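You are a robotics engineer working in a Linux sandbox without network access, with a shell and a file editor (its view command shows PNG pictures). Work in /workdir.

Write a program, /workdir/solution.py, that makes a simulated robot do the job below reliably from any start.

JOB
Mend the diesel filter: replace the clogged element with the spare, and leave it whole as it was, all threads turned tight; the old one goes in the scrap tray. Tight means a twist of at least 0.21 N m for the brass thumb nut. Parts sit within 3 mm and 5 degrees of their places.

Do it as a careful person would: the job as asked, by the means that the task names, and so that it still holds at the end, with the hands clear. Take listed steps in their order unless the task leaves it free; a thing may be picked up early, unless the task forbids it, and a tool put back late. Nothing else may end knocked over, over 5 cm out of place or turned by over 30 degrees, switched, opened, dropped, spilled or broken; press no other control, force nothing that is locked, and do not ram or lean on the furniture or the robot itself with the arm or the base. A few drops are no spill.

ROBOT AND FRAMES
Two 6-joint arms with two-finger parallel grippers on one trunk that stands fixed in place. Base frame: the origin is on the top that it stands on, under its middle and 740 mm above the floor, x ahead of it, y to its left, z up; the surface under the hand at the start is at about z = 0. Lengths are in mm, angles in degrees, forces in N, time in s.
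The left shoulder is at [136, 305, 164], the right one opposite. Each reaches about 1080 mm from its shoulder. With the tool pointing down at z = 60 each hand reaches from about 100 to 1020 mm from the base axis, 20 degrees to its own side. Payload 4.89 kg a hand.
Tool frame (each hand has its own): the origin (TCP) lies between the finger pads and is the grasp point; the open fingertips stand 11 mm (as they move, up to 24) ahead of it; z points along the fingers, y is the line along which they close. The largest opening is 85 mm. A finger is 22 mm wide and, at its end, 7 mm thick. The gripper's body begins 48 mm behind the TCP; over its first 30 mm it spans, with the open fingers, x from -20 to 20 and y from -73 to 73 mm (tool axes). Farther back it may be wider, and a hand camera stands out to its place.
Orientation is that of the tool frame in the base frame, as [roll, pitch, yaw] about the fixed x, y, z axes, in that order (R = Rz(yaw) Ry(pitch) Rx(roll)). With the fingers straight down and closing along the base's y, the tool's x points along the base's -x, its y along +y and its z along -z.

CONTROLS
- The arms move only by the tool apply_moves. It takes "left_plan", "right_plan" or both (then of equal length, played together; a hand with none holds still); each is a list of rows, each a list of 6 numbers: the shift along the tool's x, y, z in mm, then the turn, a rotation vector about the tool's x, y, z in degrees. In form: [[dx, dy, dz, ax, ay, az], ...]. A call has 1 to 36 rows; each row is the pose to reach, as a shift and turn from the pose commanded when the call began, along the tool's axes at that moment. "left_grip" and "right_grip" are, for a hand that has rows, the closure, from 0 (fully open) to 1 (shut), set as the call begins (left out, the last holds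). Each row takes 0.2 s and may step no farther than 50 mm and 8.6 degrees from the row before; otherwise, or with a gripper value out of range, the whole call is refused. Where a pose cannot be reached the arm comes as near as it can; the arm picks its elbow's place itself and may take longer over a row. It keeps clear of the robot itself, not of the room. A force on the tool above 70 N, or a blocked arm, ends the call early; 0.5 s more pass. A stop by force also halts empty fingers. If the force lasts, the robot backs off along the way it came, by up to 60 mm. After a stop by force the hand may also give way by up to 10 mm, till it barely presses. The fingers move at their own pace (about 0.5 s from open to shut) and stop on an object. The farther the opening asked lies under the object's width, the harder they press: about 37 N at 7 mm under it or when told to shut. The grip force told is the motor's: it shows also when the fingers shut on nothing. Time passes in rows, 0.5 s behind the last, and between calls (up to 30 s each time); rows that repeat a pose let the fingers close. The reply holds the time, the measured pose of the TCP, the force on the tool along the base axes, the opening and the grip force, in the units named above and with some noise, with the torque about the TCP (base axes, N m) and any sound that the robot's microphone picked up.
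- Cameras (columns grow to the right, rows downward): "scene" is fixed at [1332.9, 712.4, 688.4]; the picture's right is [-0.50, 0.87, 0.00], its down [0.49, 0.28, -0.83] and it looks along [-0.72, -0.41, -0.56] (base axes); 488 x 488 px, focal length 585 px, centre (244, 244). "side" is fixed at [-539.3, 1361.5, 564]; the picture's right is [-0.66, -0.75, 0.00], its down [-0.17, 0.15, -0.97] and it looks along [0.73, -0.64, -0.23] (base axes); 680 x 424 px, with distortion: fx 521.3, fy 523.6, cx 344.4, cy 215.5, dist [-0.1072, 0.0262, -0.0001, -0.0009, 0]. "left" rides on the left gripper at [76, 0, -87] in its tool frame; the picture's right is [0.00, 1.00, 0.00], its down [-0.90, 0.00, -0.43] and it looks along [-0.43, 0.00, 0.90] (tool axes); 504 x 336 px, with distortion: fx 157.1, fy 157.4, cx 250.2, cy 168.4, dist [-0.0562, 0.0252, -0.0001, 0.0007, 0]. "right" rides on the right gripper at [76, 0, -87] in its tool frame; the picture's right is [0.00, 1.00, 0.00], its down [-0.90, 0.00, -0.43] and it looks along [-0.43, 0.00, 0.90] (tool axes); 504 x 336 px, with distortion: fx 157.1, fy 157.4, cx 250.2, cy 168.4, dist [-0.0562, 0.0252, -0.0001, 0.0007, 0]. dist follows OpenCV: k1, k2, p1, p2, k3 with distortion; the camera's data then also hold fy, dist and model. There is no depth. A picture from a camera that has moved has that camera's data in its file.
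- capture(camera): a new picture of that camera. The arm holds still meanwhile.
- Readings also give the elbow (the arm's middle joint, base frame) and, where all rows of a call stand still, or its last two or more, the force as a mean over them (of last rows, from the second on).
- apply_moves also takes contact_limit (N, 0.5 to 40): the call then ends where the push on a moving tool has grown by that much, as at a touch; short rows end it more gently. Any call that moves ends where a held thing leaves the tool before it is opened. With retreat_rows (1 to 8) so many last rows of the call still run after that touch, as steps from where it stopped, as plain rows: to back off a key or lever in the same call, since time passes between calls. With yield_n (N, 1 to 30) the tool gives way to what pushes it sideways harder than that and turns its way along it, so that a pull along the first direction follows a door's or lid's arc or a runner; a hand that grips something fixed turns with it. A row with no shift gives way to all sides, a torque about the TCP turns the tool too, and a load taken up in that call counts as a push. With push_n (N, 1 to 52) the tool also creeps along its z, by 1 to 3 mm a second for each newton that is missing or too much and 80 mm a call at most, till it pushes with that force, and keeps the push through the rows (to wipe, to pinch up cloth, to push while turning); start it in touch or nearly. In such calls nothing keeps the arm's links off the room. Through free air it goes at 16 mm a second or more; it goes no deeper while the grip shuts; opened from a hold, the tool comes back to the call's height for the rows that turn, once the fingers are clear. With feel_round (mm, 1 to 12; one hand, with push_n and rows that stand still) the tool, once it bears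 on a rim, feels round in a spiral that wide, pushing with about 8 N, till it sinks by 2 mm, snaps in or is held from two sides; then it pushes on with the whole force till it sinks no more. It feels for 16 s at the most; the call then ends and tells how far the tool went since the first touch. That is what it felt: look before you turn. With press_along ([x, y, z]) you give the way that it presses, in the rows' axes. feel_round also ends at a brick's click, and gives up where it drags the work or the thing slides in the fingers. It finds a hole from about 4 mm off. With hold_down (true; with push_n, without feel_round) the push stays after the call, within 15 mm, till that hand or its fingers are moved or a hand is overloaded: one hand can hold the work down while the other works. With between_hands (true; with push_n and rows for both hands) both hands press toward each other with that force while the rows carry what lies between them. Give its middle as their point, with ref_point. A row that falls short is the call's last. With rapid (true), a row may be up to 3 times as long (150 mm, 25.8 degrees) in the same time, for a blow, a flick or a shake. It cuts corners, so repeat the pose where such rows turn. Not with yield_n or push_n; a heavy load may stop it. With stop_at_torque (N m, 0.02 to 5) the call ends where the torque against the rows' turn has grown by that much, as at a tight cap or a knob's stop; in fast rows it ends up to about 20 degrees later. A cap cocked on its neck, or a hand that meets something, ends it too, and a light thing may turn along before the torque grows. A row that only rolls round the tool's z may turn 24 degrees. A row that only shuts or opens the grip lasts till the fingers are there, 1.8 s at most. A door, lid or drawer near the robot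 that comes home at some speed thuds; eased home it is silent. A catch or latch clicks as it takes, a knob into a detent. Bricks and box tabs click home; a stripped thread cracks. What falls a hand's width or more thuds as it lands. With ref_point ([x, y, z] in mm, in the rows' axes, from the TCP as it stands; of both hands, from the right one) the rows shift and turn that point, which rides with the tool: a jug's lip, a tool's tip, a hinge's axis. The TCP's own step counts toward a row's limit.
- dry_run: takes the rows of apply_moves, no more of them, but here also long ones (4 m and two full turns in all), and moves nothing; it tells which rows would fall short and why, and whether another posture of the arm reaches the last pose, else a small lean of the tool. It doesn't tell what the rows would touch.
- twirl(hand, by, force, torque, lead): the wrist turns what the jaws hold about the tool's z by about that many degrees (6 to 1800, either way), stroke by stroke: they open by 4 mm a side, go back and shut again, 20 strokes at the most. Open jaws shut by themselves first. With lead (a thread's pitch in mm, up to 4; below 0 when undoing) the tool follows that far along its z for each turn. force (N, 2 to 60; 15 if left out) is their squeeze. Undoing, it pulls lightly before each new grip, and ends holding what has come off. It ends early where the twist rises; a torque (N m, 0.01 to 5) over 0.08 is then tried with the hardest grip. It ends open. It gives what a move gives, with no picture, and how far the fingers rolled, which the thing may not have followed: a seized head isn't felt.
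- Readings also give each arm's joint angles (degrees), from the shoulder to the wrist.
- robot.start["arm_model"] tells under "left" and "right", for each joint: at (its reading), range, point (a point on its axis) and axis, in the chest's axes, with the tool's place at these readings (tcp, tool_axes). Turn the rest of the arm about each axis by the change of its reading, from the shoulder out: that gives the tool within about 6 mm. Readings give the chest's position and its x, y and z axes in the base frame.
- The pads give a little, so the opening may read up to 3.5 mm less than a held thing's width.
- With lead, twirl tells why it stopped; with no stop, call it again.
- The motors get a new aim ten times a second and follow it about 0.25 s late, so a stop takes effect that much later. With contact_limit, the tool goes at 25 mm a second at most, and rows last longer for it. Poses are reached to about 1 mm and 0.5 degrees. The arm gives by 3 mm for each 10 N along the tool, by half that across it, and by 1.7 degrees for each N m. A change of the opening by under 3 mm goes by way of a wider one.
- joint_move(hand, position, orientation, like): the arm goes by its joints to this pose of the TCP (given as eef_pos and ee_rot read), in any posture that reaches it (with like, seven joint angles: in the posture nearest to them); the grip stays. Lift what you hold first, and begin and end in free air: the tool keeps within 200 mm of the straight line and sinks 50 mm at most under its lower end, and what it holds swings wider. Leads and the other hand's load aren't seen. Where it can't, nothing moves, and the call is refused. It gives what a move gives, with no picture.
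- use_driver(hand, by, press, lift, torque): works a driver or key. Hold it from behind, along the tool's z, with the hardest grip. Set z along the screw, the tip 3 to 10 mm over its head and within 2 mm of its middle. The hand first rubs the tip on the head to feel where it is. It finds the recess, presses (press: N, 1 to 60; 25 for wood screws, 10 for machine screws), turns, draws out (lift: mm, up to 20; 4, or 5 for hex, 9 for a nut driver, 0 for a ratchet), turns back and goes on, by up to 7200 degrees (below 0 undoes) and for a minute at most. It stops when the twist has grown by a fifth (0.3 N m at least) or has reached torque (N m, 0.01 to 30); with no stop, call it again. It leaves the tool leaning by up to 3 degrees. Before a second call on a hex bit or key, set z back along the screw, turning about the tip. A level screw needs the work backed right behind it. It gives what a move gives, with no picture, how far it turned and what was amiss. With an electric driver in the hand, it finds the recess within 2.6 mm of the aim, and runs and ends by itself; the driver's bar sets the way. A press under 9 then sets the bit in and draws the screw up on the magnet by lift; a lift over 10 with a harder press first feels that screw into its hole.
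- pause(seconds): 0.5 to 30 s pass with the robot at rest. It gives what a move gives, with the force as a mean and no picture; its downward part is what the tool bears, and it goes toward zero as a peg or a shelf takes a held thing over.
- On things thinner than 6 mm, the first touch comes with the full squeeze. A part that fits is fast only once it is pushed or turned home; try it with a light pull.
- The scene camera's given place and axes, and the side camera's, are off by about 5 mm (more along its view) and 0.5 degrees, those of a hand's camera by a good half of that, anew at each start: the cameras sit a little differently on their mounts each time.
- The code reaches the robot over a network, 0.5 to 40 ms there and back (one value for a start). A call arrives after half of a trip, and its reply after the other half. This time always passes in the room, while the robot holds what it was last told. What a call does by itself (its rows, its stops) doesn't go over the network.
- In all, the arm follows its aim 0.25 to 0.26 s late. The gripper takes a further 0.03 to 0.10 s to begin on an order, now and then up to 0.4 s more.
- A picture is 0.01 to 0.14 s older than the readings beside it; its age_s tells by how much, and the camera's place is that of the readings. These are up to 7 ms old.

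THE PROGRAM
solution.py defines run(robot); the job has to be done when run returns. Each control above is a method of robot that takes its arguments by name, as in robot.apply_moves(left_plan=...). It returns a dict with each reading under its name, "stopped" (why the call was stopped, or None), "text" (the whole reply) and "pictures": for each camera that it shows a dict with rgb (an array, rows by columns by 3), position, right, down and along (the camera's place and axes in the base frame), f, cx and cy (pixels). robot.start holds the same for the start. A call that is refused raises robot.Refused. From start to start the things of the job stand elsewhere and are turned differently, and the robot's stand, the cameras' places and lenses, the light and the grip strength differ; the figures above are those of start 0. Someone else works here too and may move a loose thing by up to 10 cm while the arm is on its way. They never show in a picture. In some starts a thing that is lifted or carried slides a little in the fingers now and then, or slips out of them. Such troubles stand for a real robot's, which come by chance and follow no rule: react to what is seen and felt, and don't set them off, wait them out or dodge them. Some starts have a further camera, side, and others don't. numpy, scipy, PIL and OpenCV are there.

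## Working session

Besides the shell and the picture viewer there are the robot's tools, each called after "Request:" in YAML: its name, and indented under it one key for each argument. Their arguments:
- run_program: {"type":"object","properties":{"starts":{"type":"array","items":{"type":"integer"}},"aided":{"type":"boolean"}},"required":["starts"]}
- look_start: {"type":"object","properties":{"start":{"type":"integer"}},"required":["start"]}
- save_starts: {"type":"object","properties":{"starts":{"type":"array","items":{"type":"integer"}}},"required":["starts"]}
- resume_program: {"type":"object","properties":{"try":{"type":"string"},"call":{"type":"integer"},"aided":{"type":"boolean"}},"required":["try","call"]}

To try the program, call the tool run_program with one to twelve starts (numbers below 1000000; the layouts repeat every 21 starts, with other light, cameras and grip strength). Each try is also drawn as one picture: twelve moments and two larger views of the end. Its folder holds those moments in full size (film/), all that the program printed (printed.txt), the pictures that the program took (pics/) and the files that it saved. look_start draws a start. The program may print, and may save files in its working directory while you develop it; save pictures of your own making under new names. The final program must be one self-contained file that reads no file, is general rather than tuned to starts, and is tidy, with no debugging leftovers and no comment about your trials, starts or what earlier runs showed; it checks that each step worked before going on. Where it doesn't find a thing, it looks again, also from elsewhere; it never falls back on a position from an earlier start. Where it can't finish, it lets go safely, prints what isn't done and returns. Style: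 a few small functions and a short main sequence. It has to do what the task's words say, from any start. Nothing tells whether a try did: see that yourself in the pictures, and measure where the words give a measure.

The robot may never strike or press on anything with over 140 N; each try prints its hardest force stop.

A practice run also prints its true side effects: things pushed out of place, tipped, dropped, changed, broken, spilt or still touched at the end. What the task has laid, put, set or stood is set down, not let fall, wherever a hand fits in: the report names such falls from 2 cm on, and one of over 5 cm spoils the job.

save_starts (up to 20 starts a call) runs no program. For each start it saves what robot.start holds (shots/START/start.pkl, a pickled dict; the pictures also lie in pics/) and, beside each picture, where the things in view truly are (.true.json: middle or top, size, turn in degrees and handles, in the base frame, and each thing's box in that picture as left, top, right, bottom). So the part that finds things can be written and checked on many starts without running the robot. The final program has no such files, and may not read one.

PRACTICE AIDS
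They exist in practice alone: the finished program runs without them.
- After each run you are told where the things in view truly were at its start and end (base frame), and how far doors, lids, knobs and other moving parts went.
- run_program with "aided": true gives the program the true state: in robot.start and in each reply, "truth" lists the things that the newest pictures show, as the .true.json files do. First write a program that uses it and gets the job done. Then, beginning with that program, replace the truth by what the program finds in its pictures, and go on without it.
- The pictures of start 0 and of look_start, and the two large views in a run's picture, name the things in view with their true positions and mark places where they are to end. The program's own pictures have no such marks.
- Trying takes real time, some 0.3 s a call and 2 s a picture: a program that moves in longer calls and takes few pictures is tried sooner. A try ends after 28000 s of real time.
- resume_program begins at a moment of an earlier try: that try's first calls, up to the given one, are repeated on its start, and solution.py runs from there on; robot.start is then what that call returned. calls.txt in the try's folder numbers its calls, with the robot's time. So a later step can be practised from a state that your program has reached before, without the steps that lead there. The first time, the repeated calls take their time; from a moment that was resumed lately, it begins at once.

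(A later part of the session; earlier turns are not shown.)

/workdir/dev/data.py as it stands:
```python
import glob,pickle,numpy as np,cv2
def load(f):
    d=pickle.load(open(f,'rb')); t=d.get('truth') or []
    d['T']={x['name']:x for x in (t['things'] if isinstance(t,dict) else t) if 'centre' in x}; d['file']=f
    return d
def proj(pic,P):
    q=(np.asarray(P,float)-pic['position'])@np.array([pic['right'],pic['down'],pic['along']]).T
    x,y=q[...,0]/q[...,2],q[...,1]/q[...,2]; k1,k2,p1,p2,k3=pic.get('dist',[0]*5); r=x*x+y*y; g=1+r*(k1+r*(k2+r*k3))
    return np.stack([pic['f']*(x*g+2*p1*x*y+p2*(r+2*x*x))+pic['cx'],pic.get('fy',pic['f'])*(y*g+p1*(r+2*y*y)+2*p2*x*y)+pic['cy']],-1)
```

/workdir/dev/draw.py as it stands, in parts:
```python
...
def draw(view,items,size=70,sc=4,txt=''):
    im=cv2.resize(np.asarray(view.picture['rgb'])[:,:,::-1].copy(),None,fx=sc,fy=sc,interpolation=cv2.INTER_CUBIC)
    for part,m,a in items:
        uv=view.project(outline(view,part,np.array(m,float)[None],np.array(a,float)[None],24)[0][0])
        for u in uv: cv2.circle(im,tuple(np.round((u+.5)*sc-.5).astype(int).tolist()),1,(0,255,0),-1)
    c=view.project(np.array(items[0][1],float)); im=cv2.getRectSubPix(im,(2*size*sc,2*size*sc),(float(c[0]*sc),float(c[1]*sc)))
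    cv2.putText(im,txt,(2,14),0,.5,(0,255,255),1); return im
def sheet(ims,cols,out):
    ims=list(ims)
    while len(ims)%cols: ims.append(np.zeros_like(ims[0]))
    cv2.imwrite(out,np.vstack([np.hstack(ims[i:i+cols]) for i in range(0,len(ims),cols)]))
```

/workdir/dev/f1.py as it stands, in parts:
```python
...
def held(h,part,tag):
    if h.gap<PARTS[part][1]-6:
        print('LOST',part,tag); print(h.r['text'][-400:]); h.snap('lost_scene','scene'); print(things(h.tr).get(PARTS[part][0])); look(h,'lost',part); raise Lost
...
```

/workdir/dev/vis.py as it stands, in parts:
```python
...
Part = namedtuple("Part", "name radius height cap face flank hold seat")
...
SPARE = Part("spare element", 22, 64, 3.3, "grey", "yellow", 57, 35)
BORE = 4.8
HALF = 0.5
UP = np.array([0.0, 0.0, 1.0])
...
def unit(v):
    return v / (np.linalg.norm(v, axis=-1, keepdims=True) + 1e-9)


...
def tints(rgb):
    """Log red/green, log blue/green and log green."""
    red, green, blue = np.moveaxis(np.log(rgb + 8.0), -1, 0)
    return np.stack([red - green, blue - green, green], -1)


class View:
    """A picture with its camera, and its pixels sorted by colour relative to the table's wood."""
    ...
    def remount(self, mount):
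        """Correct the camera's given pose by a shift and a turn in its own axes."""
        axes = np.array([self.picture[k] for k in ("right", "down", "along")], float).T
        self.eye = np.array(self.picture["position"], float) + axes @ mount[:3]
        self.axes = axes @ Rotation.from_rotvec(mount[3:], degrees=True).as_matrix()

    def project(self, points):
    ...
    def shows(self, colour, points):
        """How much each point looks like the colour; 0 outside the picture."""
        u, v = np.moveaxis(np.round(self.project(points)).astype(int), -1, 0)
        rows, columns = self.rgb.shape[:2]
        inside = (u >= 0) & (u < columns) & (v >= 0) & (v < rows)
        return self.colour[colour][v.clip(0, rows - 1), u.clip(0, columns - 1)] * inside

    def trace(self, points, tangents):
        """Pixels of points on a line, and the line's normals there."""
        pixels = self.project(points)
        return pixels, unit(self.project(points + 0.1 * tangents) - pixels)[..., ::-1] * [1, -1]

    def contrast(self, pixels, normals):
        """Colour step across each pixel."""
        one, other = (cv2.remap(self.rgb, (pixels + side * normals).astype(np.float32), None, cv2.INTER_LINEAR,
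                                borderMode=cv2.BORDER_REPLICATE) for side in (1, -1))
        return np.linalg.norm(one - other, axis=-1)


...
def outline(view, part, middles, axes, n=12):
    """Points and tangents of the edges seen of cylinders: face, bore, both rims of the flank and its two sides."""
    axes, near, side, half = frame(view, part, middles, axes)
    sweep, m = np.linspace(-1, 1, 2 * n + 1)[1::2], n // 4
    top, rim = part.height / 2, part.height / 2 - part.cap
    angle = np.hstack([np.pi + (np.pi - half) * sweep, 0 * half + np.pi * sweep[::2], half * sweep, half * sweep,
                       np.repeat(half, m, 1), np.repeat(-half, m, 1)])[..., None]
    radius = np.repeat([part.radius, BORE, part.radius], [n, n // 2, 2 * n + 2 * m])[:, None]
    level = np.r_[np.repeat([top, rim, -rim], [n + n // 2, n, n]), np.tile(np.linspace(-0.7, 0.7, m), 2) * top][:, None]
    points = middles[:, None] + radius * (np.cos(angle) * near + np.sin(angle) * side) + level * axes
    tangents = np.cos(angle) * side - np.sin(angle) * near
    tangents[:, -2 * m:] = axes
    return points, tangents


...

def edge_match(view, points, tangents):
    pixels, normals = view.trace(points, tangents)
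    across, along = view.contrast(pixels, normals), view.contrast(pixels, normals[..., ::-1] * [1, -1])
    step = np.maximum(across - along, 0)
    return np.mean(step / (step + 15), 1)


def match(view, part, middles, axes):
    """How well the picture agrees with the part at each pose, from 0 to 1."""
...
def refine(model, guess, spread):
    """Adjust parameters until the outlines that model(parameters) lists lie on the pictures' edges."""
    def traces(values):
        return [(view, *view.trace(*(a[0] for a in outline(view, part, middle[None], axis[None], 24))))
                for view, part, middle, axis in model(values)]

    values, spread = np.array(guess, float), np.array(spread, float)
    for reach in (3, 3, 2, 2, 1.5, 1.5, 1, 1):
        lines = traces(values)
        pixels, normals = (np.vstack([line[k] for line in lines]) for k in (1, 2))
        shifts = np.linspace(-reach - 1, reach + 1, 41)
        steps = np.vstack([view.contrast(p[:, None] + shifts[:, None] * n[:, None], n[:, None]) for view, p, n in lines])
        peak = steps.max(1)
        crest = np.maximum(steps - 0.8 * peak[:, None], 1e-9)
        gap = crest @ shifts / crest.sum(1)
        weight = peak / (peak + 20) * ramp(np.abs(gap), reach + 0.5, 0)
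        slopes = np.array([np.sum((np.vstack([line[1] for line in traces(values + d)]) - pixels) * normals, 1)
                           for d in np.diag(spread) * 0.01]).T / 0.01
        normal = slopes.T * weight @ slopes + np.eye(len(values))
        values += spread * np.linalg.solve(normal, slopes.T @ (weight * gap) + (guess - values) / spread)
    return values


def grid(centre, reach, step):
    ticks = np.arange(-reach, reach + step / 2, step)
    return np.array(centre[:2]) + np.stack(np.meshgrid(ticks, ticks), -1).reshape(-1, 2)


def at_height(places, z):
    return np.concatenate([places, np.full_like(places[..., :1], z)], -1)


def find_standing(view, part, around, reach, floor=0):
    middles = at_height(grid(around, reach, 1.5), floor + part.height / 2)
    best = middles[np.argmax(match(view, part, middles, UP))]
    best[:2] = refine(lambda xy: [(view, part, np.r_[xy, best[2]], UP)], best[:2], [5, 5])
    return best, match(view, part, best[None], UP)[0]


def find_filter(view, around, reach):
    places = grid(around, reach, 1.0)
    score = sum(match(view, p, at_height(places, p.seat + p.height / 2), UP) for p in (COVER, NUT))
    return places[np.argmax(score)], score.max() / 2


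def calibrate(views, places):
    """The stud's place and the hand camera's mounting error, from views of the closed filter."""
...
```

```bash
cd /workdir; python - <<'EOF'
s=open('dev/vis.py').read()
a=s.index('Part = '); b=s.index('BORE =')
s=s[:a]+'''Part = namedtuple("Part", "name radius height rims face flank hold seat")
NUT = Part("thumb nut", 15.7, 15, (7.5, -4.6), "yellow", "yellow", 27, 116)
COVER = Part("cover", 29.0, 80, (40, -40.5), "red", "red", 70, 35)
RING = Part("pressure ring", 17.1, 11.7, (5.8, -5.8), "blue", "blue", 26, 99)
CLOGGED = Part("clogged element", 22, 64, (32, -32), "dark", "dark", 57, 35)
SPARE = Part("spare element", 22, 64, (28, -28), "grey", "yellow", 57, 35)
'''+s[b:]
s=s.replace('''    top, rim = part.height / 2, part.height / 2 - part.cap
''','''    top = part.height / 2
''').replace('[top, rim, -rim]','[top, *part.rims]')
s+='''

def find_held(view, part, tcp, tool, usual):
    """Middle and axis of a held part in the tool's frame; usual is (x, y, z, tilt) of its top face there."""
    def posed(poses):
        tilt = np.radians(poses[..., 3:])
        axes = np.sin(tilt) * [1, 0, 0] - np.cos(tilt) * [0, 0, 1]
        return tcp + (poses[..., :3] - axes * part.height / 2) @ tool.T, axes @ tool.T

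    tilts = np.arange(-36, 37, 3) if part.height > 20 else np.arange(-18, 19, 6)
    shifts = np.stack(np.meshgrid(np.arange(-12, 13, 1.0), 0, np.arange(-12, 31, 1.5), tilts), -1).reshape(-1, 4)
    poses = usual + shifts
    best = poses[np.argmax(match(view, part, *posed(poses)))]
    best = refine(lambda pose: [(view, part, *posed(pose))], best, [4, 1, 4, 5])
    return best, posed(best), match(view, part, *posed(best[None]))[0]
'''
open('dev/vis.py','w').write(s)
EOF
cat > /tmp/t3.py <<'EOF'
import sys,time; sys.path.insert(0,'/workdir/dev')
from data import *; from vis import *; from draw import *; import vis
from scipy.optimize import least_squares
np.set_printoptions(precision=1,suppress=True,linewidth=200)
NAMES=dict(nut=('brass thumb nut',NUT),cover=('filter cover',COVER),ring=('pressure ring',RING),old=('clogged element',CLOGGED),spare=('spare',SPARE))
ims=[];E={}
for run in sorted(glob.glob('/workdir/runs/012_start*')):
    obs=[];held=[]
    for f in sorted(glob.glob(run+'/0*_left.pkl')):
        n,k,tag=f.split('/')[-1].split('_')[:3]; d=load(f); t=d['T'][NAMES[k][0]]
        if tag in ('gripped','lifted','low','over'): held.append((d,k,t,n+tag))
        if tag in('parked','hover','around','A','B') and t['tilt']<2: obs.append((View(d['pic']),k,np.array([*t['centre'][:2],t['foot_top_z'][0]]),tag))
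    def model(v):
        out=[]
        for view,k,foot,tag in obs:
            view.remount(v[:6]); p=NAMES[k][1]; out.append((view,p,foot+[0,0,p.height/2],UP))
            if tag in 'AB': out.append((view,COVER,np.array([830,320,75]),UP))
        return out
    m=refine(model,pickle.load(open('/tmp/mounts.pkl','rb'))[run],[2.5]*3+[.3]*3); print(run[-6:],m)
    for d,k,t,tag in held:
        p=NAMES[k][1]; v=View(d['pic'],mount=m); t0=time.time()
        lean=np.degrees(np.arcsin(d['R'][0,2])) if k=='spare' else 0
        best,(mid,ax),sc=find_held(v,p,d['p'],d['R'],np.array([0,0,p.hold-p.height,lean*0]))
        tm=np.array(t['centre'],float); tm[2]=np.mean(t['foot_top_z'])+(p.height-t['size'][2])/2 if t['tilt']<3 else tm[2]
        e=(mid-tm)@d['R']; tilt=np.degrees(np.arccos(ax[2]))
        E.setdefault(k,[]).append([*e,tilt-t['tilt'],sc])
        if np.abs(e).max()>2 or abs(tilt-t['tilt'])>3:
            print('  ',k,tag,e,round(tilt,1),t['tilt'],round(sc,2),round(time.time()-t0,1)); ims.append(draw(v,[(p,mid,ax)],60,3,run[-6:]+tag))
for k,e in E.items(): e=np.array(e); print(k,len(e),e.mean(0),e.std(0),e[:,4].min().round(2))
if ims: sheet(ims[:15],5,'/tmp/m.png')
EOF
python /tmp/t3.py
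```

```text
start1 [-0.9  3.7  3.1 -0.5  0.1 -0.1]
   nut 004low [-2.4 -0.2  2.4] 2.3 0 0.49 0.1
   ring 012gripped [ 0.9 -0.5 -0.2] 25.4 0 0.28 0.1
   ring 013lifted [ 0.6 -0.1  0.9] 23.8 0 0.24 0.1
   ring 014low [-1.9 -0.3  2.1] 4.9 1 0.38 0.1
   old 017gripped [ 1.4 -1.1 22.3] 19.6 0 0.37 0.1
   old 018lifted [ 1.6 -0.2 -1.7] 3.3 0 0.6 0.1
   ring 031gripped [-1.2 -0.1  2. ] 7.8 0 0.38 0.1
   ring 032lifted [-1.7 -0.2  2.4] 3.6 0 0.5 0.1
   ring 033over [-1.4 -0.   1.8] 4.0 0 0.36 0.1
   nut 048lifted [-2.5  0.1  2.8] 2.1 0 0.5 0.1
   nut 049over [-7.6 -0.9  4.6] 20.3 1 0.36 0.1
start2 [ 0.6 -1.3  4.5 -0.4 -0.1 -0.1]
   ring 012gripped [ 0.3 -0.1  0.6] 26.5 0 0.32 0.1
   old 017gripped [ 0.2  0.6 25.7] 21.2 0 0.67 0.1
   spare 023gripped [-32.   -0.   13.5] 33.7 0 0.34 0.1
   ring 033over [-0.2  0.4  1.4] 26.6 0 0.31 0.1
   nut 048lifted [-2.1  0.   2.3] 3.2 1 0.46 0.1
start3 [-0.5 -4.3  8.9 -0.2 -0.2  0.2]
   nut 003lifted [-2.   0.2  2. ] 2.0 0 0.43 0.1
   nut 004low [-2.3  0.2  2.4] 2.4 0 0.5 0.1
   ring 012gripped [0.2 0.7 1.3] 28.0 0 0.33 0.1
   old 017gripped [ 0.1 -1.2 25.7] 22.4 0 0.63 0.1
   old 018lifted [ 1.9 -0.2 -1.5] 3.4 0 0.62 0.1
   spare 023gripped [-2.3  0.1  1.1] 1.3 0 0.7 0.1
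start5 [ 1.9 -2.1  3.2 -0.3 -0.2  0.1]
   cover 007gripped [-33.3   0.9   2.7] 32.9 0 0.48 0.1
   ring 012gripped [0.8 0.6 0.5] 27.3 0 0.45 0.1
   ring 013lifted [1.1 0.2 1. ] 26.3 0 0.47 0.1
   old 017gripped [ 0.1  0.6 26.3] 21.4 0 0.57 0.1
   old 018lifted [ 1.5  0.7 24.4] 21.1 0 0.32 0.1
nut 17 [-2.   0.   2.   2.7  0.4] [1.5 0.3 0.8 4.2 0. ] 0.36
cover 21 [-1.4  0.1  0.1  2.3  0.6] [7.2 0.3 0.7 6.9 0. ] 0.48
ring 22 [-0.4  0.1  1.   9.9  0.4] [ 0.9  0.3  0.7 11.3  0.1] 0.24
old 12 [ 0.5  0.  10.1  9.7  0.6] [ 1.   0.6 12.5  9.8  0.1] 0.32
spare 12 [-3.7  0.2  1.7  3.3  0.6] [8.6 0.4 3.6 9.2 0.1] 0.34
```

View /tmp/m.png

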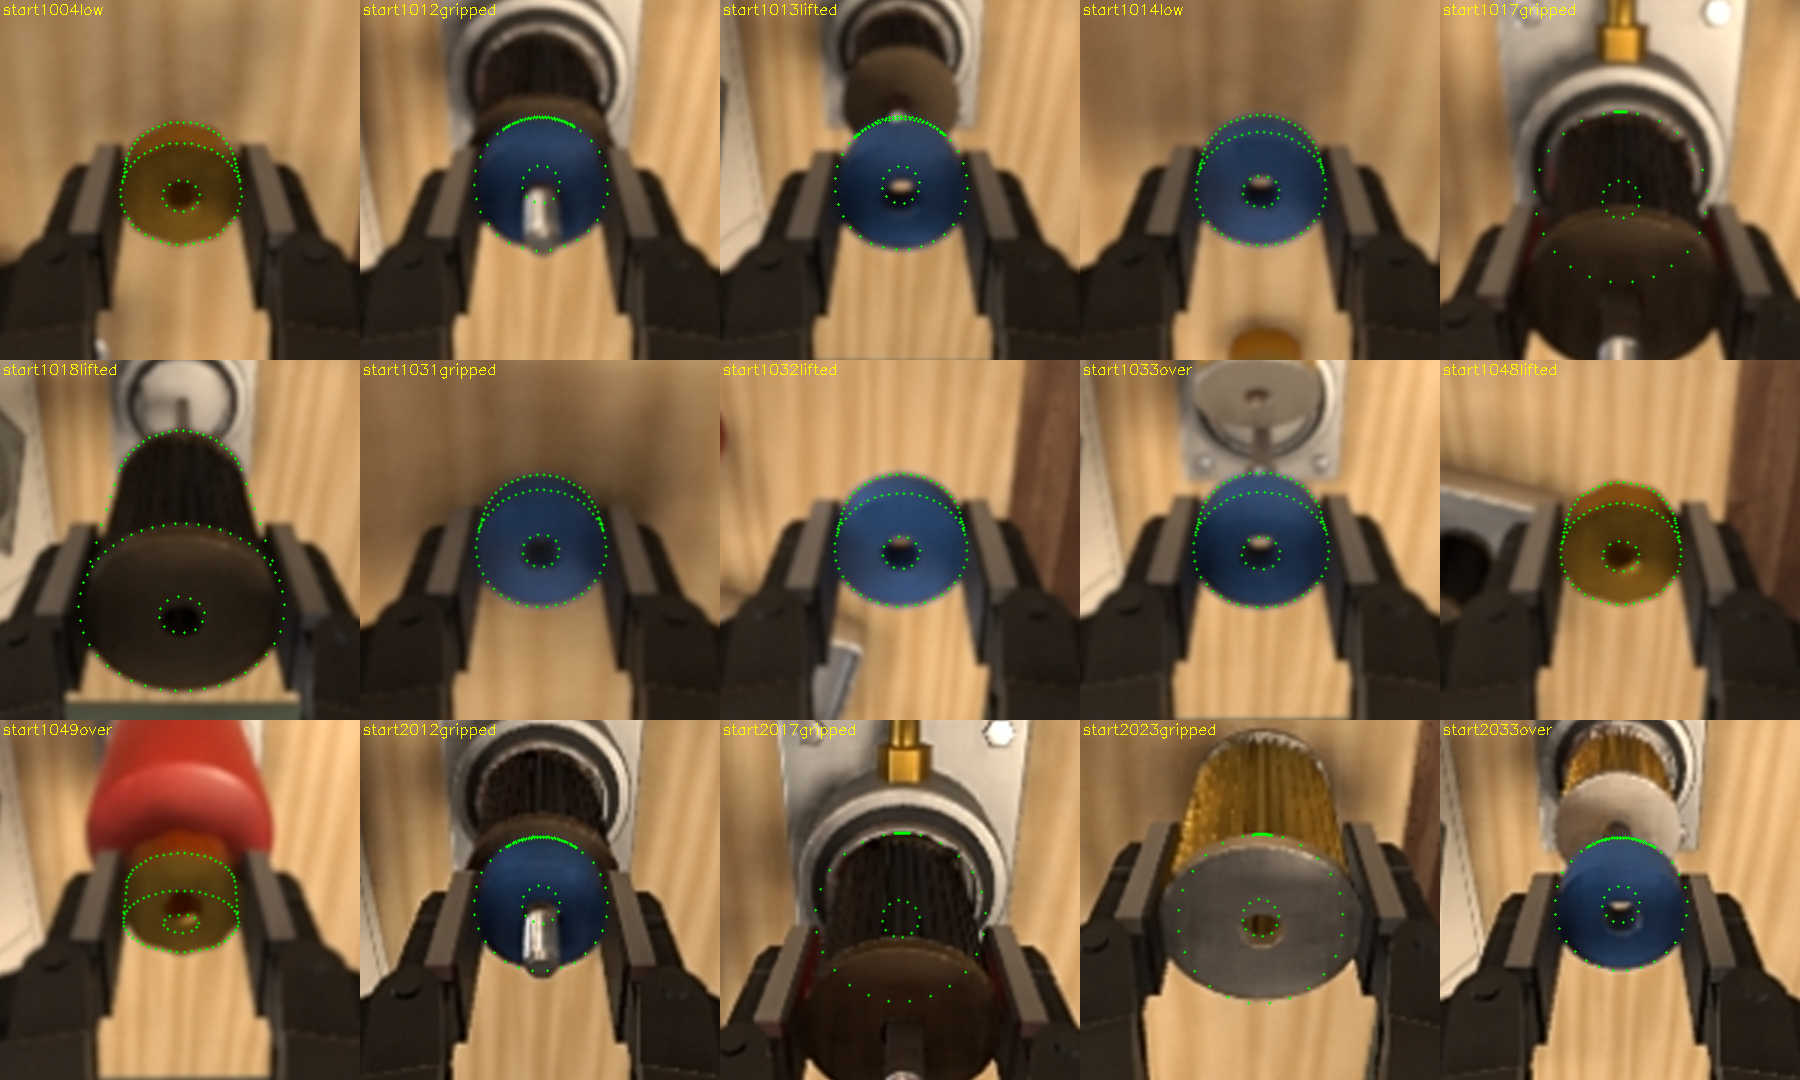

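```bash
cd /workdir; python - <<'EOF'
s=open('dev/vis.py').read()
a=s.index('    def trace'); b=s.index('    def contrast')
s=s[:a]+'''    def trace(self, points, pieces):
        """Pixel, normal and length in the picture of short pieces of a line."""
        pixels = self.project(points)
        runs = (self.project(points + 0.1 * pieces) - pixels) * 10
        return pixels, unit(runs)[..., ::-1] * [1, -1], np.linalg.norm(runs, axis=-1)

'''+s[b:]
s=s.replace('''    tangents = np.cos(angle) * side - np.sin(angle) * near
    tangents[:, -2 * m:] = axes
    return points, tangents
''','''    arcs = np.repeat(np.hstack([np.pi - half, 0 * half + 2 * np.pi, half]), [n, n // 2, 2 * n + 2 * m], 1)[..., None]
    pieces = (np.cos(angle) * side - np.sin(angle) * near) * radius * arcs * 2 / n
    pieces[:, -2 * m:] = axes * part.height / m
    return points, pieces
''')
s=s.replace('''def edge_match(view, points, tangents):
    pixels, normals = view.trace(points, tangents)''','''def edge_match(view, points, pieces):
    pixels, normals, lengths = view.trace(points, pieces)''').replace('np.mean(step / (step + 15), 1)','np.average(step / (step + 15), 1, lengths + 1e-6)')
s=s.replace('pixels, normals = (np.vstack([line[k] for line in lines]) for k in (1, 2))','pixels, normals, lengths = (np.concatenate([line[k] for line in lines]) for k in (1, 2, 3))')
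s=s.replace('for view, p, n in lines','for view, p, n, _ in lines').replace('weight = peak / (peak + 20)','weight = np.minimum(lengths, 4) / 3 * peak / (peak + 20)')
s=s.replace('''    best = poses[np.argmax(match(view, part, *posed(poses)))]
''','''    plausible = np.exp(-np.sum((shifts / [25, 1, 100, 70]) ** 2, 1))
    best = poses[np.argmax(match(view, part, *posed(poses)) * plausible)]
''')
open('dev/vis.py','w').write(s)
s=open('/tmp/t3.py').read()
s=s.replace("        p=NAMES[k][1]; v=View","        if k=='old' or int(tag[:3])<20 and 'grip' in tag: continue\n        p=NAMES[k][1]; v=View")
s=s.replace("if np.abs(e).max()>2 or abs(tilt-t['tilt'])>3:","if int(tag[:3])>20: print('  ',k,tag,best,'err',e,t['tilt'],round(sc,2))\n        if np.abs(e).max()>3 or abs(tilt-t['tilt'])>6:")
open('/tmp/t3.py','w').write(s)
EOF
python /tmp/t3.py
```

```text
start1 [-1.   3.5  3.1 -0.6  0.2 -0. ]
   ring 013lifted [ 0.8 -0.1  0.6] 22.5 0 0.28 0.1
   spare 023gripped [ 0.  -0.  -5.7  1.9] err [-1.5  0.   0.5] 0 0.66
   spare 024lifted [ 0.2  0.  12.4 -0. ] err [-0.6 -0.5 -0.2] 2 0.51
   spare 025over [ -2.4  -0.2  13.7 -31.3] err [-0.4 -0.3  0.5] 32 0.67
   ring 031gripped [-0.8  0.  15.7  5.3] err [-1.  -0.2  1.7] 0 0.38
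   ring 032lifted [-0.8 -0.  13.2  3.4] err [-1.5 -0.2  2.1] 0 0.5
   ring 033over [-0.5 -0.3 10.5  4.1] err [-1.4 -0.1  1.9] 0 0.36
   cover 039gripped [-0.4 -0.3 -9.5 -0.4] err [-0.2  0.3  0.2] 0 0.57
   cover 040lifted [-0.3 -0.1 -9.8 -0.1] err [-0.3  0.4 -0.3] 0 0.62
   cover 041over [-0.3 -0.2 -8.4 -0.3] err [ 0.3 -0.2 -0.6] 0 0.62
   nut 047gripped [-1.4 -0.3 13.1  1. ] err [-1.5 -0.2  1.4] 0 0.46
   nut 048lifted [-2.3 -0.1 14.2  2.3] err [-2.6  0.1  3. ] 0 0.51
   nut 049over [-2.  -0.3 14.3  2. ] err [-2.6 -0.5  2.6] 1 0.36
start2 [ 0.5 -1.4  4.6 -0.4 -0.  -0.1]
   spare 023gripped [-0.6  0.1 -6.4  1.9] err [-1.6  0.1  0.7] 0 0.6
   spare 024lifted [-0.1  0.1 -7.3 -0.2] err [-0.5 -0.   0.1] 0 0.6
   spare 025over [-2.1  0.2 -6.4 -0.2] err [-1.9  0.6  0.6] 0 0.68
   ring 031gripped [-0.1  0.2 16.   2. ] err [-1.4  0.   0.8] 0 0.48
   ring 032lifted [-0.3 -0.1 15.9  2. ] err [-1.5  0.1  0.9] 0 0.53
   ring 033over [-0.2  0.2 16.5  3.8] err [-1.3  0.4  1.3] 0 0.42
   cover 039gripped [ -1.6   0.2 -10.9  -1. ] err [-0.3 -0.2  0.2] 0 0.64
   cover 040lifted [ -1.3   0.2 -10.8  -1. ] err [-0.2 -0.2  0.5] 0 0.66
   cover 041over [ -1.    0.1 -11.1  -0.9] err [ 0.1  0.  -0.1] 0 0.65
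   nut 047gripped [-1.6  0.  13.9  1.4] err [-1.6  0.1  1.5] 1 0.44
   nut 048lifted [-2.3 -0.2 15.   3.4] err [-2.4  0.1  2.7] 1 0.47
   nut 049over [-1.3 -0.1 13.3  1. ] err [-1.   0.2  1.5] 1 0.46
start3 [-0.5 -4.6  8.8 -0.3 -0.1  0.2]
   spare 023gripped [-2.4  0.2 -5.7 -8.1] err [-2.2  0.1  1. ] 0 0.69
   spare 024lifted [-1.7  0.4 -6.  -8.2] err [-1.5  0.4  0.7] 0 0.71
   spare 025over [-1.9  0.5 -6.  -8.4] err [-1.4  0.7  0.6] 0 0.71
   ring 031gripped [ 0.1  0.3 15.1  1.5] err [-0.3  0.5  0.8] 0 0.47
   ring 032lifted [-0.2  0.4 15.2  0.9] err [-0.7 -0.   0.8] 0 0.52
   ring 033over [ 0.2  0.2 14.5  0.3] err [-0.2  0.3  0. ] 0 0.43
   cover 039gripped [  1.1   0.3 -10.   -0.6] err [ 0.5 -0.   0.2] 0 0.57
   cover 040lifted [  0.7   0.2 -10.   -0.5] err [-0.1  0.4  0.3] 0 0.61
   cover 041over [  1.1  -0.  -10.1  -0.6] err [0.8 0.  0.1] 0 0.67
   nut 047gripped [-1.3  0.4 12.9  0.7] err [-0.7  0.6  1. ] 0 0.42
   nut 048lifted [-1.9  0.5 14.2  2.6] err [-1.4  0.6  2. ] 0 0.49
   nut 049over [-1.7  0.1 13.4  2.1] err [-1.7 -0.   1.7] 0 0.45
start5 [ 1.9 -2.2  3.1 -0.3 -0.2  0.1]
   ring 013lifted [1.3 0.2 0.6] 25.0 0 0.37 0.1
   spare 023gripped [ -3.2   0.4  -5.5 -18.7] err [-0.8  0.7  0.7] 0 0.53
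   spare 024lifted [ -3.    0.5  -5.6 -19.2] err [-1.2  0.4  0.8] 0 0.63
   spare 025over [ -2.3   0.4  -6.3 -19.1] err [-0.5  0.1  0.6] 0 0.66
   ring 031gripped [ 0.4  0.4 14.4  1.9] err [0.  0.3 0.2] 0 0.58
nut 17 [-1.8  0.1  1.9  1.6  0.5] [0.5 0.3 0.5 0.9 0. ] 0.36
cover 17 [0.  0.  0.  0.5 0.6] [0.3 0.3 0.3 0.2 0. ] 0.57
ring 18 [-0.7  0.1  1.   4.7  0.4] [0.8 0.2 0.6 6.9 0.1] 0.28
spare 12 [-1.2  0.2  0.6  0.7  0.6] [0.6 0.4 0.3 1.1 0.1] 0.51
```

```bash
cd /workdir; cat >> dev/vis.py <<'EOF'


def peaks(places, scores, apart, count):
    """The best places, no two of them nearer than apart."""
    scores = scores.copy()
    for _ in range(count):
        best = np.argmax(scores)
        yield places[best], scores[best]
        scores[np.linalg.norm(places - places[best], axis=1) < apart] = -np.inf


def filter_match(view, places):
    return sum(match(view, part, at_height(places, part.seat + part.height / 2), UP) for part in (COVER, NUT)) / 2


def tray_match(view, poses):
    """How well the picture agrees with the square tray at each (x, y, turn)."""
    turn = poses[:, 2, None, None] + np.pi / 2 * np.arange(4)[:, None, None].T.reshape(1, 4, 1)
    out = np.repeat(np.concatenate([np.cos(turn), np.sin(turn), 0 * turn], -1), 5, 1)
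    along = np.cross(UP, out)
    offsets = np.tile(np.linspace(-0.7, 0.7, 5), 4)[:, None] * along + out
    middles = at_height(poses[:, :2], TRAY_RIM)[:, None]
    inside = 1 - view.shows("wood", middles + 0.8 * TRAY_HALF * offsets).mean(1)
    outside = view.shows("wood", middles + 1.3 * TRAY_HALF * offsets).mean(1)
    likely = np.argsort(-inside * outside)[:6000]
    score = np.zeros(len(poses))
    score[likely] = edge_match(view, (middles + TRAY_HALF * offsets)[likely], along[likely])
    return score * inside * np.minimum(outside + 0.3, 1)


def find_tray(view, around, reach):
    best = np.r_[around[:2], np.pi / 4]
    for reach, step, turns in ((reach, 6, np.radians(np.arange(-45, 45, 7.5))), (8, 1.5, np.radians(np.arange(-8, 9, 2)))):
        places = grid(best, reach, step)
        poses = np.vstack([at_height(places, best[2] + turn) for turn in turns])
        scores = tray_match(view, poses)
        best = poses[np.argmax(scores)]
    return best, scores.max()
EOF
sed -i 's/^BORE = 4.8/BORE = 4.8\nTRAY_HALF, TRAY_RIM = 63, 30/' dev/vis.py
cat > /tmp/t4.py <<'EOF'
import sys,time,json; sys.path.insert(0,'/workdir/dev')
from data import *; from vis import *; from draw import *; import vis
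np.set_printoptions(precision=2,suppress=True,linewidth=200)
for s in range(21):
    st=pickle.load(open(f'/workdir/shots/{s}/start.pkl','rb')); t=time.time()
    V={k:View(p) for k,p in st['pictures'].items()}
    P=grid([600,300],520,5)
    S={k:filter_match(v,P) for k,v in V.items()}
    from scipy.ndimage import maximum_filter
    n=int(len(P)**.5); M={k:maximum_filter(x.reshape(n,n),5).ravel() for k,x in S.items()}
    i=np.argmin(np.linalg.norm(P-[830,320],axis=1))
    print(s,{k:round(float(m[i]),2) for k,m in M.items()},[(p.tolist(),round(float(q),2)) for p,q in peaks(P,sum(M.values()),50,3)],round(time.time()-t,1))
EOF
python /tmp/t4.py
cat > /tmp/t5.py <<'EOF'
import sys,time; sys.path.insert(0,'/workdir/dev')
from data import *; from vis import *; from draw import *
np.set_printoptions(precision=2,suppress=True,linewidth=200); ims=[]
for run in sorted(glob.glob('/workdir/runs/011_start*')):
    D={k:load(f'{run}/{k}_left.pkl') for k in 'ABCDEF'}; t=time.time()
    v=View(D['A']['pic']); P=at_height(grid([830,320],130,4),0); w=v.shows('wood',P)>.3
    uv=np.round(v.project(P[w])).astype(int); wood=np.median(tints(v.rgb[uv[:,1],uv[:,0]]),0)
    V={k:View(d['pic'],wood) for k,d in D.items()}
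    F=[find_filter(V[k],[830,320],15) for k in 'ABCD']
    rough,fine=calibrate([V[k] for k in 'ABCD'],[f[0] for f in F])
    for v in V.values(): v.remount(fine[2:])
    tr=[x for x in (D['E']['truth']['things'] if isinstance(D['E']['truth'],dict) else D['E']['truth']) if x['name']=='scrap tray'][0]; tr=np.array(tr.get('top') or tr['centre'])[:2]
    out=[]
    for k in 'AEF':
        b,sc=find_tray(V[k],[750,330],330); out.append(f'{(b[:2]-tr).round(0)} {sc:.2f}')
    s=np.array(D['A']['T']['spare']['centre']); G=at_height(grid([750,330],380,3),32)
    sp=[list(peaks(G,match(V[k],SPARE,G,UP),30,2)) for k in 'AE']
    print(run[-7:],wood,*out,'spare',*[f'{(a[0][0]-s)[:2]} {a[0][1]:.2f} next {a[1][1]:.2f}' for a in sp],round(time.time()-t,1))
    P=at_height(grid([700,350],480,3),0); n=int(len(P)**.5)
    W=np.sort([v.shows('wood',P) for v in V.values()],0)
    im=np.dstack([W[-1],W[-2],W[-2]]).reshape(n,n,3)[70:260][::-1]
    ims.append(cv2.resize((im*255).astype(np.uint8),None,fx=1.6,fy=1.6))
sheet(ims,3,'/tmp/m.png')
EOF
python /tmp/t5.py
```

```text
0 {'scene': 0.46, 'right': 0.0, 'left': 0.26, 'side': 0.28} [([835.0, 310.0], 1.05), ([805.0, 350.0], 0.37), ([295.0, 275.0], 0.32)] 1.3
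1 {'scene': 0.33, 'right': 0.0, 'left': 0.36, 'side': 0.37} [([835.0, 310.0], 1.21), ([795.0, 340.0], 0.46), ([335.0, 30.0], 0.23)] 1.2
2 {'scene': 0.43, 'right': 0.0, 'left': 0.04, 'side': 0.35} [([820.0, 320.0], 0.84), ([780.0, 350.0], 0.28), ([745.0, 250.0], 0.2)] 1.1
3 {'scene': 0.45, 'right': 0.0, 'left': 0.34, 'side': 0.39} [([835.0, 315.0], 1.22), ([790.0, 340.0], 0.32), ([315.0, 55.0], 0.31)] 1.2
4 {'scene': 0.4, 'right': 0.0, 'left': 0.11, 'side': 0.37} [([820.0, 310.0], 0.87), ([865.0, 335.0], 0.42), ([745.0, 235.0], 0.21)] 1.2
5 {'scene': 0.42, 'right': 0.0, 'left': 0.0, 'side': 0.42} [([840.0, 330.0], 0.85), ([845.0, 225.0], 0.32), ([880.0, 360.0], 0.29)] 1.2
6 {'scene': 0.42, 'right': 0.07, 'left': 0.06, 'side': 0.3} [([825.0, 320.0], 0.96), ([780.0, 345.0], 0.37), ([990.0, -35.0], 0.3)] 1.2
7 {'scene': 0.45, 'right': 0.0, 'left': 0.41, 'side': 0.25} [([825.0, 320.0], 1.15), ([780.0, 345.0], 0.44), ([650.0, -195.0], 0.3)] 1.2
8 {'scene': 0.5, 'right': 0.0, 'left': 0.38, 'side': 0.43} [([835.0, 310.0], 1.33), ([865.0, 350.0], 0.36), ([790.0, 335.0], 0.32)] 1.1
9 {'scene': 0.43, 'right': 0.0, 'left': 0.38, 'side': 0.4} [([830.0, 310.0], 1.21), ([880.0, 305.0], 0.3), ([785.0, 335.0], 0.29)] 1.2
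10 {'scene': 0.41, 'right': 0.09, 'left': 0.0, 'side': 0.43} [([835.0, 320.0], 0.92), ([900.0, 375.0], 0.3), ([795.0, 350.0], 0.25)] 1.1
11 {'scene': 0.38, 'right': 0.03, 'left': 0.42, 'side': 0.43} [([825.0, 315.0], 1.28), ([850.0, 360.0], 0.36), ([785.0, 345.0], 0.29)] 1.1
12 {'scene': 0.51, 'right': 0.05, 'left': 0.11, 'side': 0.36} [([820.0, 315.0], 1.03), ([780.0, 345.0], 0.31), ([870.0, 320.0], 0.25)] 1.1
13 {'scene': 0.46, 'right': 0.38, 'left': 0.04, 'side': 0.48} [([825.0, 315.0], 1.36), ([880.0, 425.0], 0.29), ([800.0, 260.0], 0.27)] 1.1
14 {'scene': 0.43, 'right': 0.0, 'left': 0.12, 'side': 0.38} [([825.0, 315.0], 0.93), ([865.0, 345.0], 0.27), ([875.0, 295.0], 0.26)] 1.1
15 {'scene': 0.43, 'right': 0.0, 'left': 0.0, 'side': 0.36} [([825.0, 310.0], 0.79), ([870.0, 285.0], 0.3), ([305.0, 300.0], 0.24)] 1.1
16 {'scene': 0.43, 'right': 0.12, 'left': 0.39, 'side': 0.4} [([820.0, 320.0], 1.34), ([775.0, 345.0], 0.28), ([860.0, 350.0], 0.27)] 1.2
17 {'scene': 0.43, 'right': 0.4, 'left': 0.07, 'side': 0.44} [([815.0, 315.0], 1.34), ([855.0, 345.0], 0.36), ([775.0, 245.0], 0.27)] 1.2
18 {'scene': 0.39, 'right': 0.02, 'left': 0.44, 'side': 0.35} [([825.0, 320.0], 1.2), ([875.0, 320.0], 0.32), ([775.0, 330.0], 0.29)] 1.2
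19 {'scene': 0.42, 'right': 0.0, 'left': 0.41, 'side': 0.5} [([820.0, 310.0], 1.33), ([865.0, 335.0], 0.27), ([770.0, 405.0], 0.23)] 1.1
20 {'scene': 0.52, 'right': 0.1, 'left': 0.08, 'side': 0.39} [([820.0, 320.0], 1.08), ([780.0, -20.0], 0.22), ([870.0, 335.0], 0.21)] 1.1
_start1 [ 0.24 -0.39  5.08] [1. 0.] 0.49 [-0.  6.] 0.70 [-5. -4.] 0.72 spare [0. 3.] 0.35 next 0.31 [3. 0.] 0.48 next 0.27 2.5
start10 [ 0.24 -0.36  5.02] [1. 2.] 0.51 [-4.  0.] 0.78 [-4.  0.] 0.79 spare [6. 1.] 0.64 next 0.32 [0. 4.] 0.67 next 0.23 2.2
start13 [ 0.19 -0.35  5.05] [ 4. -3.] 0.50 [0. 0.] 0.80 [-2.  0.] 0.83 spare [5. 1.] 0.57 next 0.33 [ 5. -2.] 0.64 next 0.24 2.1
start14 [ 0.19 -0.31  5.03] [ 2. -2.] 0.76 [-2. -1.] 0.83 [-4.  0.] 0.79 spare [1. 0.] 0.49 next 0.30 [7. 0.] 0.50 next 0.27 2.2
start15 [ 0.26 -0.36  4.83] [ 5. -3.] 0.75 [-2.  4.] 0.76 [-1. -2.] 0.77 spare [6. 2.] 0.51 next 0.33 [3. 2.] 0.52 next 0.20 2.0
start17 [ 0.25 -0.37  4.86] [ 2. -4.] 0.75 [-2. -0.] 0.72 [-2. -0.] 0.71 spare [2. 0.] 0.53 next 0.30 [5. 0.] 0.43 next 0.22 2.0
start19 [ 0.21 -0.34  4.95] [ 2. -2.] 0.75 [-3.  1.] 0.76 [-3.  1.] 0.74 spare [ 2. -1.] 0.56 next 0.30 [ 5. -1.] 0.59 next 0.22 2.0
_start2 [ 0.23 -0.38  5.09] [ 2. -8.] 0.45 [ 0. -3.] 0.80 [-3. -2.] 0.77 spare [2. 1.] 0.56 next 0.37 [5. 1.] 0.60 next 0.21 2.1
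start20 [ 0.15 -0.33  5.06] [ 6. -4.] 0.44 [2. 6.] 0.73 [-2. -0.] 0.78 spare [ 4. -1.] 0.46 next 0.33 [10. -1.] 0.51 next 0.21 2.1
_start4 [ 0.2  -0.34  4.83] [ 0. -0.] 0.63 [3. 1.] 0.77 [0. 4.] 0.73 spare [5. 2.] 0.41 next 0.29 [8. 2.] 0.58 next 0.20 2.0
_start7 [ 0.26 -0.38  5.01] [ 3. -2.] 0.52 [2. 2.] 0.78 [ 3. -0.] 0.74 spare [4. 0.] 0.57 next 0.34 [7. 0.] 0.59 next 0.28 2.3
_start8 [ 0.2  -0.38  4.95] [6. 0.] 0.50 [2. 0.] 0.76 [-2.  2.] 0.74 spare [5. 1.] 0.58 next 0.33 [8. 1.] 0.66 next 0.22 2.4
```

View /tmp/m.png

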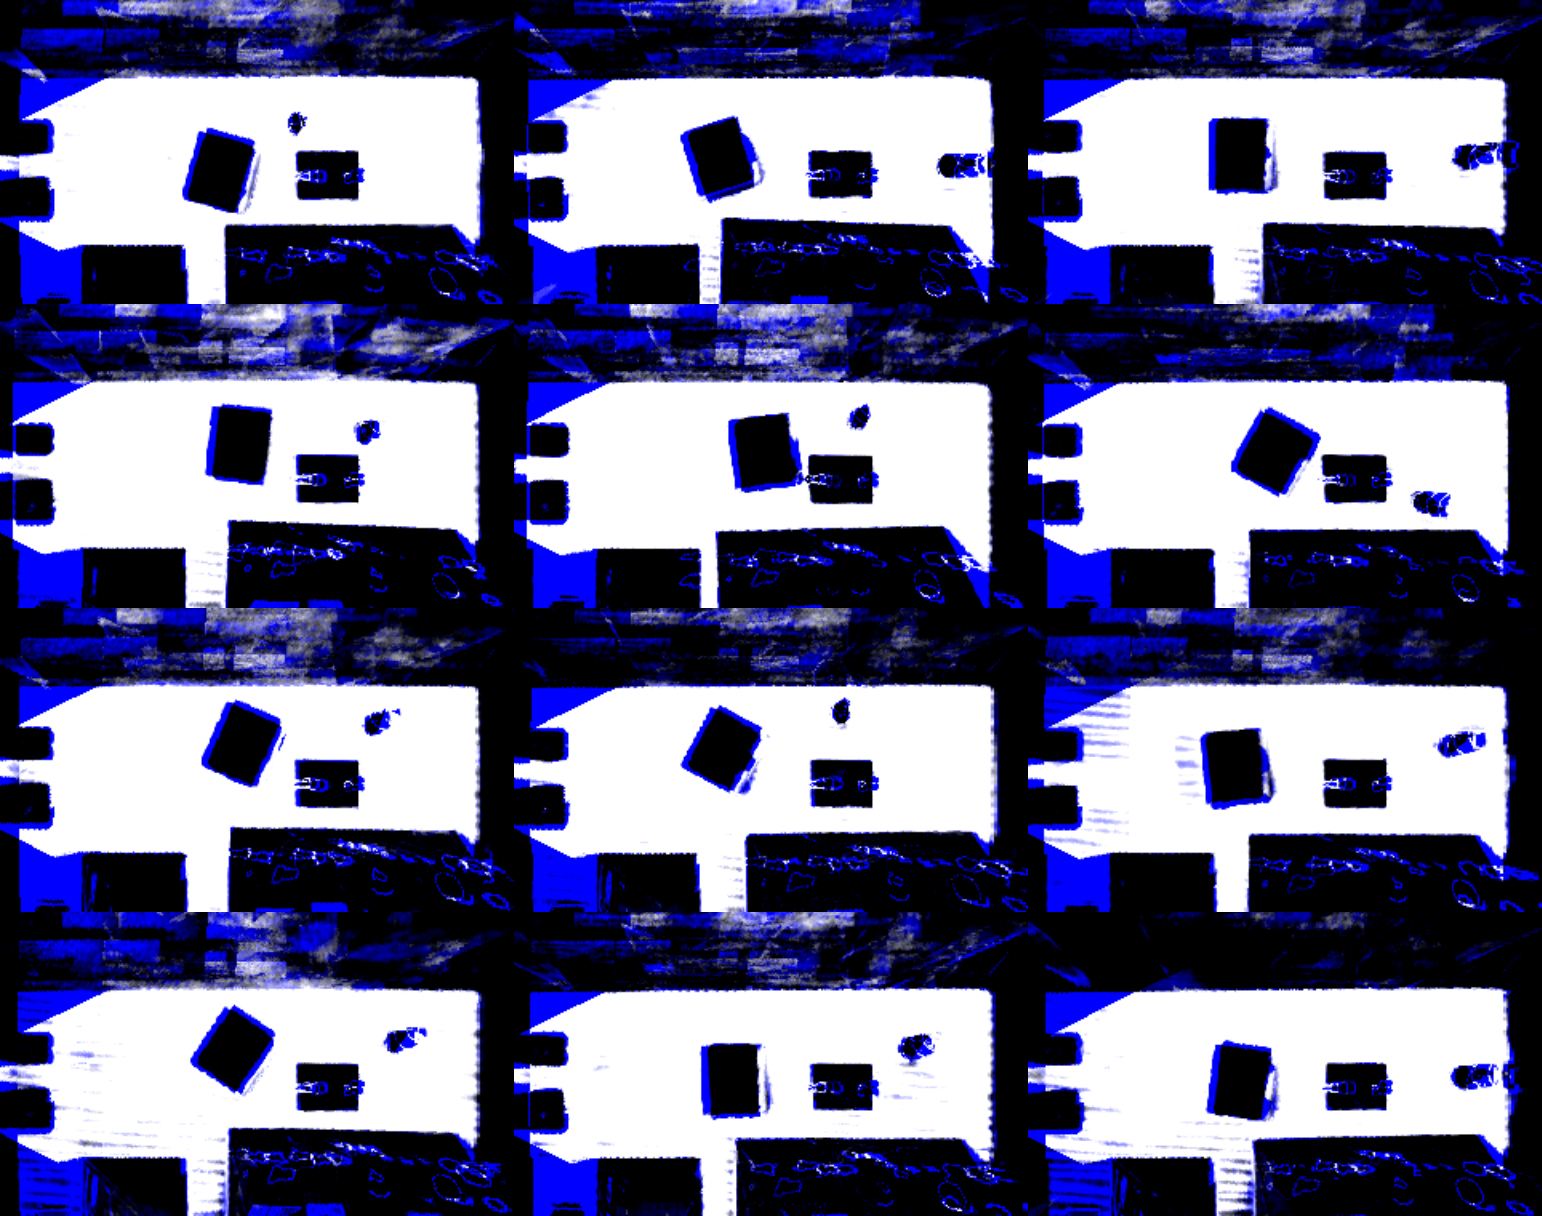

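```bash
cd /workdir; cat > /tmp/t6.py <<'EOF'
import sys,time; sys.path.insert(0,'/workdir/dev')
from data import *; import vis; from vis import *
np.set_printoptions(precision=2,suppress=True,linewidth=200)
runs=sorted(glob.glob('/workdir/runs/011_start*'))
DD=[{k:load(f'{run}/{k}_left.pkl') for k in 'ABCDEGH'} for run in runs]
for foot,top,half in ((-40.5,40,.5),(-38,40,.5),(-36,40,.5),(-38,39,.5),(-38,40,0)):
    vis.COVER=vis.COVER._replace(rims=(top,foot)); vis.HALF=half; R=[]
    for D in DD:
        V={k:View(d['pic']) for k,d in D.items()}
        F=[find_filter(V[k],[830,320],15) for k in 'ABCD']
        rough,fine=calibrate([V[k] for k in 'ABCD'],[f[0] for f in F]); out=[]
        for k in 'AEGH':
            V[k].remount(fine[2:]); s=np.array(D[k]['T']['spare']['centre']); p,sc=find_standing(V[k],SPARE,s,12); out+=[*(p-s)[:2]]
        R.append(np.r_[fine-[830,320,0,0,0,0,0,0],out])
    print(foot,top,half,np.mean(R,0),'\n            ',np.std(R,0))
EOF
python /tmp/t6.py; ls runs/012_start3/film; python - <<'EOF'
import pickle
s=pickle.load(open('/workdir/shots/0/start.pkl','rb'));print(s['text'][-500:]); print(s['arm_model']['left'])
EOF
grep -h "joints allow" -r runs/*/printed.txt | head -3
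```

```text
-40.5 40 0.5 [ 0.06  0.08  0.12 -1.11 -0.21 -0.43 -0.   -0.    3.49  0.28  5.46  0.88  0.97 -0.15  0.49 -0.03] 
             [0.27 0.28 1.6  1.58 3.2  0.18 0.14 0.07 1.49 0.65 2.2  1.18 0.51 0.51 0.58 0.39]
-38 40 0.5 [ 0.05  0.07  0.15 -1.03 -0.38 -0.4  -0.01 -0.01  3.26  0.27  5.13  0.85  0.87 -0.16  0.47 -0.03] 
             [0.27 0.27 1.61 1.57 3.25 0.18 0.14 0.07 1.44 0.63 2.16 1.15 0.53 0.51 0.57 0.39]
-36 40 0.5 [ 0.04  0.05  0.17 -0.96 -0.59 -0.36 -0.01 -0.01  3.07  0.3   4.82  0.84  0.75 -0.16  0.44 -0.02] 
             [0.26 0.28 1.6  1.59 3.27 0.17 0.14 0.07 1.5  0.66 2.1  1.16 0.51 0.51 0.57 0.39]
-38 39 0.5 [ 0.06  0.06  0.14 -0.96 -0.29 -0.38 -0.01 -0.01  3.23  0.25  4.99  0.84  0.89 -0.17  0.5  -0.04] 
             [0.27 0.27 1.62 1.58 3.23 0.18 0.14 0.07 1.43 0.64 2.21 1.15 0.57 0.51 0.58 0.38]
-38 40 0 [ 0.04  0.06  0.32 -0.84 -0.36 -0.51  0.11  0.05  3.03  0.07  4.84  0.4   0.8  -0.19  0.49 -0.02] 
             [0.27 0.28 1.64 1.57 3.22 0.19 0.14 0.07 1.29 0.71 2.17 1.19 0.52 0.52 0.57 0.38]
00_0s.png
01_26s.png
02_48s.png
03_70s.png
04_95s.png
05_118s.png
06_139s.png
07_169s.png
08_210s.png
09_259s.png
10_327s.png
11_403s.png

left_grip_force: 0.0
left_joint angles: [-33.5, -12.4, 0.0, 91.8, 79.4, 90.0, -33.5]
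left_elbow: [-12.3, 365.1, 577.4]
right_eef_pos: [388.2, 13.9, 362.5]
right_ee_rot: [-180.0, 0.0, 180.0]
right_ft_force: [0.1, -0.5, 0.4]
right_ft_torque: [-0.04, 0.02, 0.01]
right_finger_gap: 85.2
right_grip_force: 0.0
right_joint angles: [38.6, 4.8, 0.0, 82.7, 87.6, 90.0, 38.6]
right_elbow: [82.8, -390.1, 590.0]
chest position: [-0.1, 0.0, 164.1]
chest axes: [[1.0, 0.0, 0.0], [0.0, 1.0, 0.0], [0.0, 0.0, 1.0]]
{'at': [-33.49, -12.4, 0.0, 91.79, 79.37, 90.0, -33.49], 'range': [[-170.0, 170.0], [-95.0, 112.0], [0.0, 0.0], [2.0, 164.0], [-66.0, 273.0], [-170.0, 170.0], [-175.0, 175.0]], 'point': [[60.0, 420.0, 0.0], [136.1, 304.9, 0.0], [136.1, 304.9, 0.0], [-12.3, 363.8, 415.1], [309.1, 576.4, 487.3], [379.1, 470.5, 487.3], [462.5, 525.6, 387.3]], 'axis': [[0.0, 0.0, -1.0], [-0.5518, 0.834, 0.0], [0.0, 0.0, 0.0], [-0.5518, 0.834, 0.0], [0.5518, -0.834, 0.0], [0.834, 0.5518, -0.0002], [0.0001, 0.0002, 1.0]], 'slides': [False, False, False, False, False, False, False], 'tcp': [462.5, 525.6, 245.3], 'tool_axes': [[-1.0, 0.0, 0.0001], [0.0, 1.0, -0.0002], [-0.0001, -0.0002, -1.0]]}
left joints allow a turn about the tool's z of: [170.0, -170.0]
dict_keys(['stopped', 'text', 'clock', 'left_eef_pos', 'left_ee_rot', 'left_ft_force', 'left_ft_torque', 'left_finger_gap', 'left_grip_force', 'left_joint angles', 'left_elbow', 'right_eef_pos', 'right_ee_rot', 'right_ft_force', 'right_ft_torque', 'right_finger_gap', 'right_grip_force', 'right_joint angles', 'right_elbow', "left joints allow a turn about the tool's z of", 'chest position', 'chest axes', 'truth', 'pictures'])
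    left_mean force: [0.63, -0.16, -4.8] | left joints allow a turn about the tool's z of: [170.0, -170.0]
```

```bash
cd /workdir; cat > /tmp/t7.py <<'EOF'
import sys; sys.path.insert(0,'/workdir/dev')
from data import *; from vis import *
ims=[]
for f,k in (('runs/011_start1/A_scene.pkl',0),('shots/0/start.pkl','side'),('shots/3/start.pkl','side')):
    d=pickle.load(open(f,'rb'))
    if k: pic=d['pictures'][k]; p=np.array(d['left_eef_pos']); R=Rotation.from_euler('xyz',d['left_ee_rot'],degrees=True).as_matrix()
    else: pic,p,R=d['pic'],d['p'],d['R']
    v=View(pic); sc=3 if not k else 6
    im=cv2.resize(pic['rgb'][:,:,::-1].copy(),None,fx=sc,fy=sc,interpolation=cv2.INTER_CUBIC); im=(255*(im/255)**.6).astype(np.uint8)
    for x in range(-100,101,25):
        for z in range(0,-176,-25):
            u=(v.project(p+R@[x,0,z])+.5)*sc; cv2.circle(im,(int(u[0]),int(u[1])),2,(0,255,0) if x else (0,0,255),-1)
    c=(v.project(p+R@[0,0,-80]))*sc; ims.append(cv2.getRectSubPix(im,(640,760),(float(c[0]),float(c[1]))))
cv2.imwrite('/tmp/m.png',np.hstack(ims))
EOF
python /tmp/t7.py
```

```text
(no output)
```

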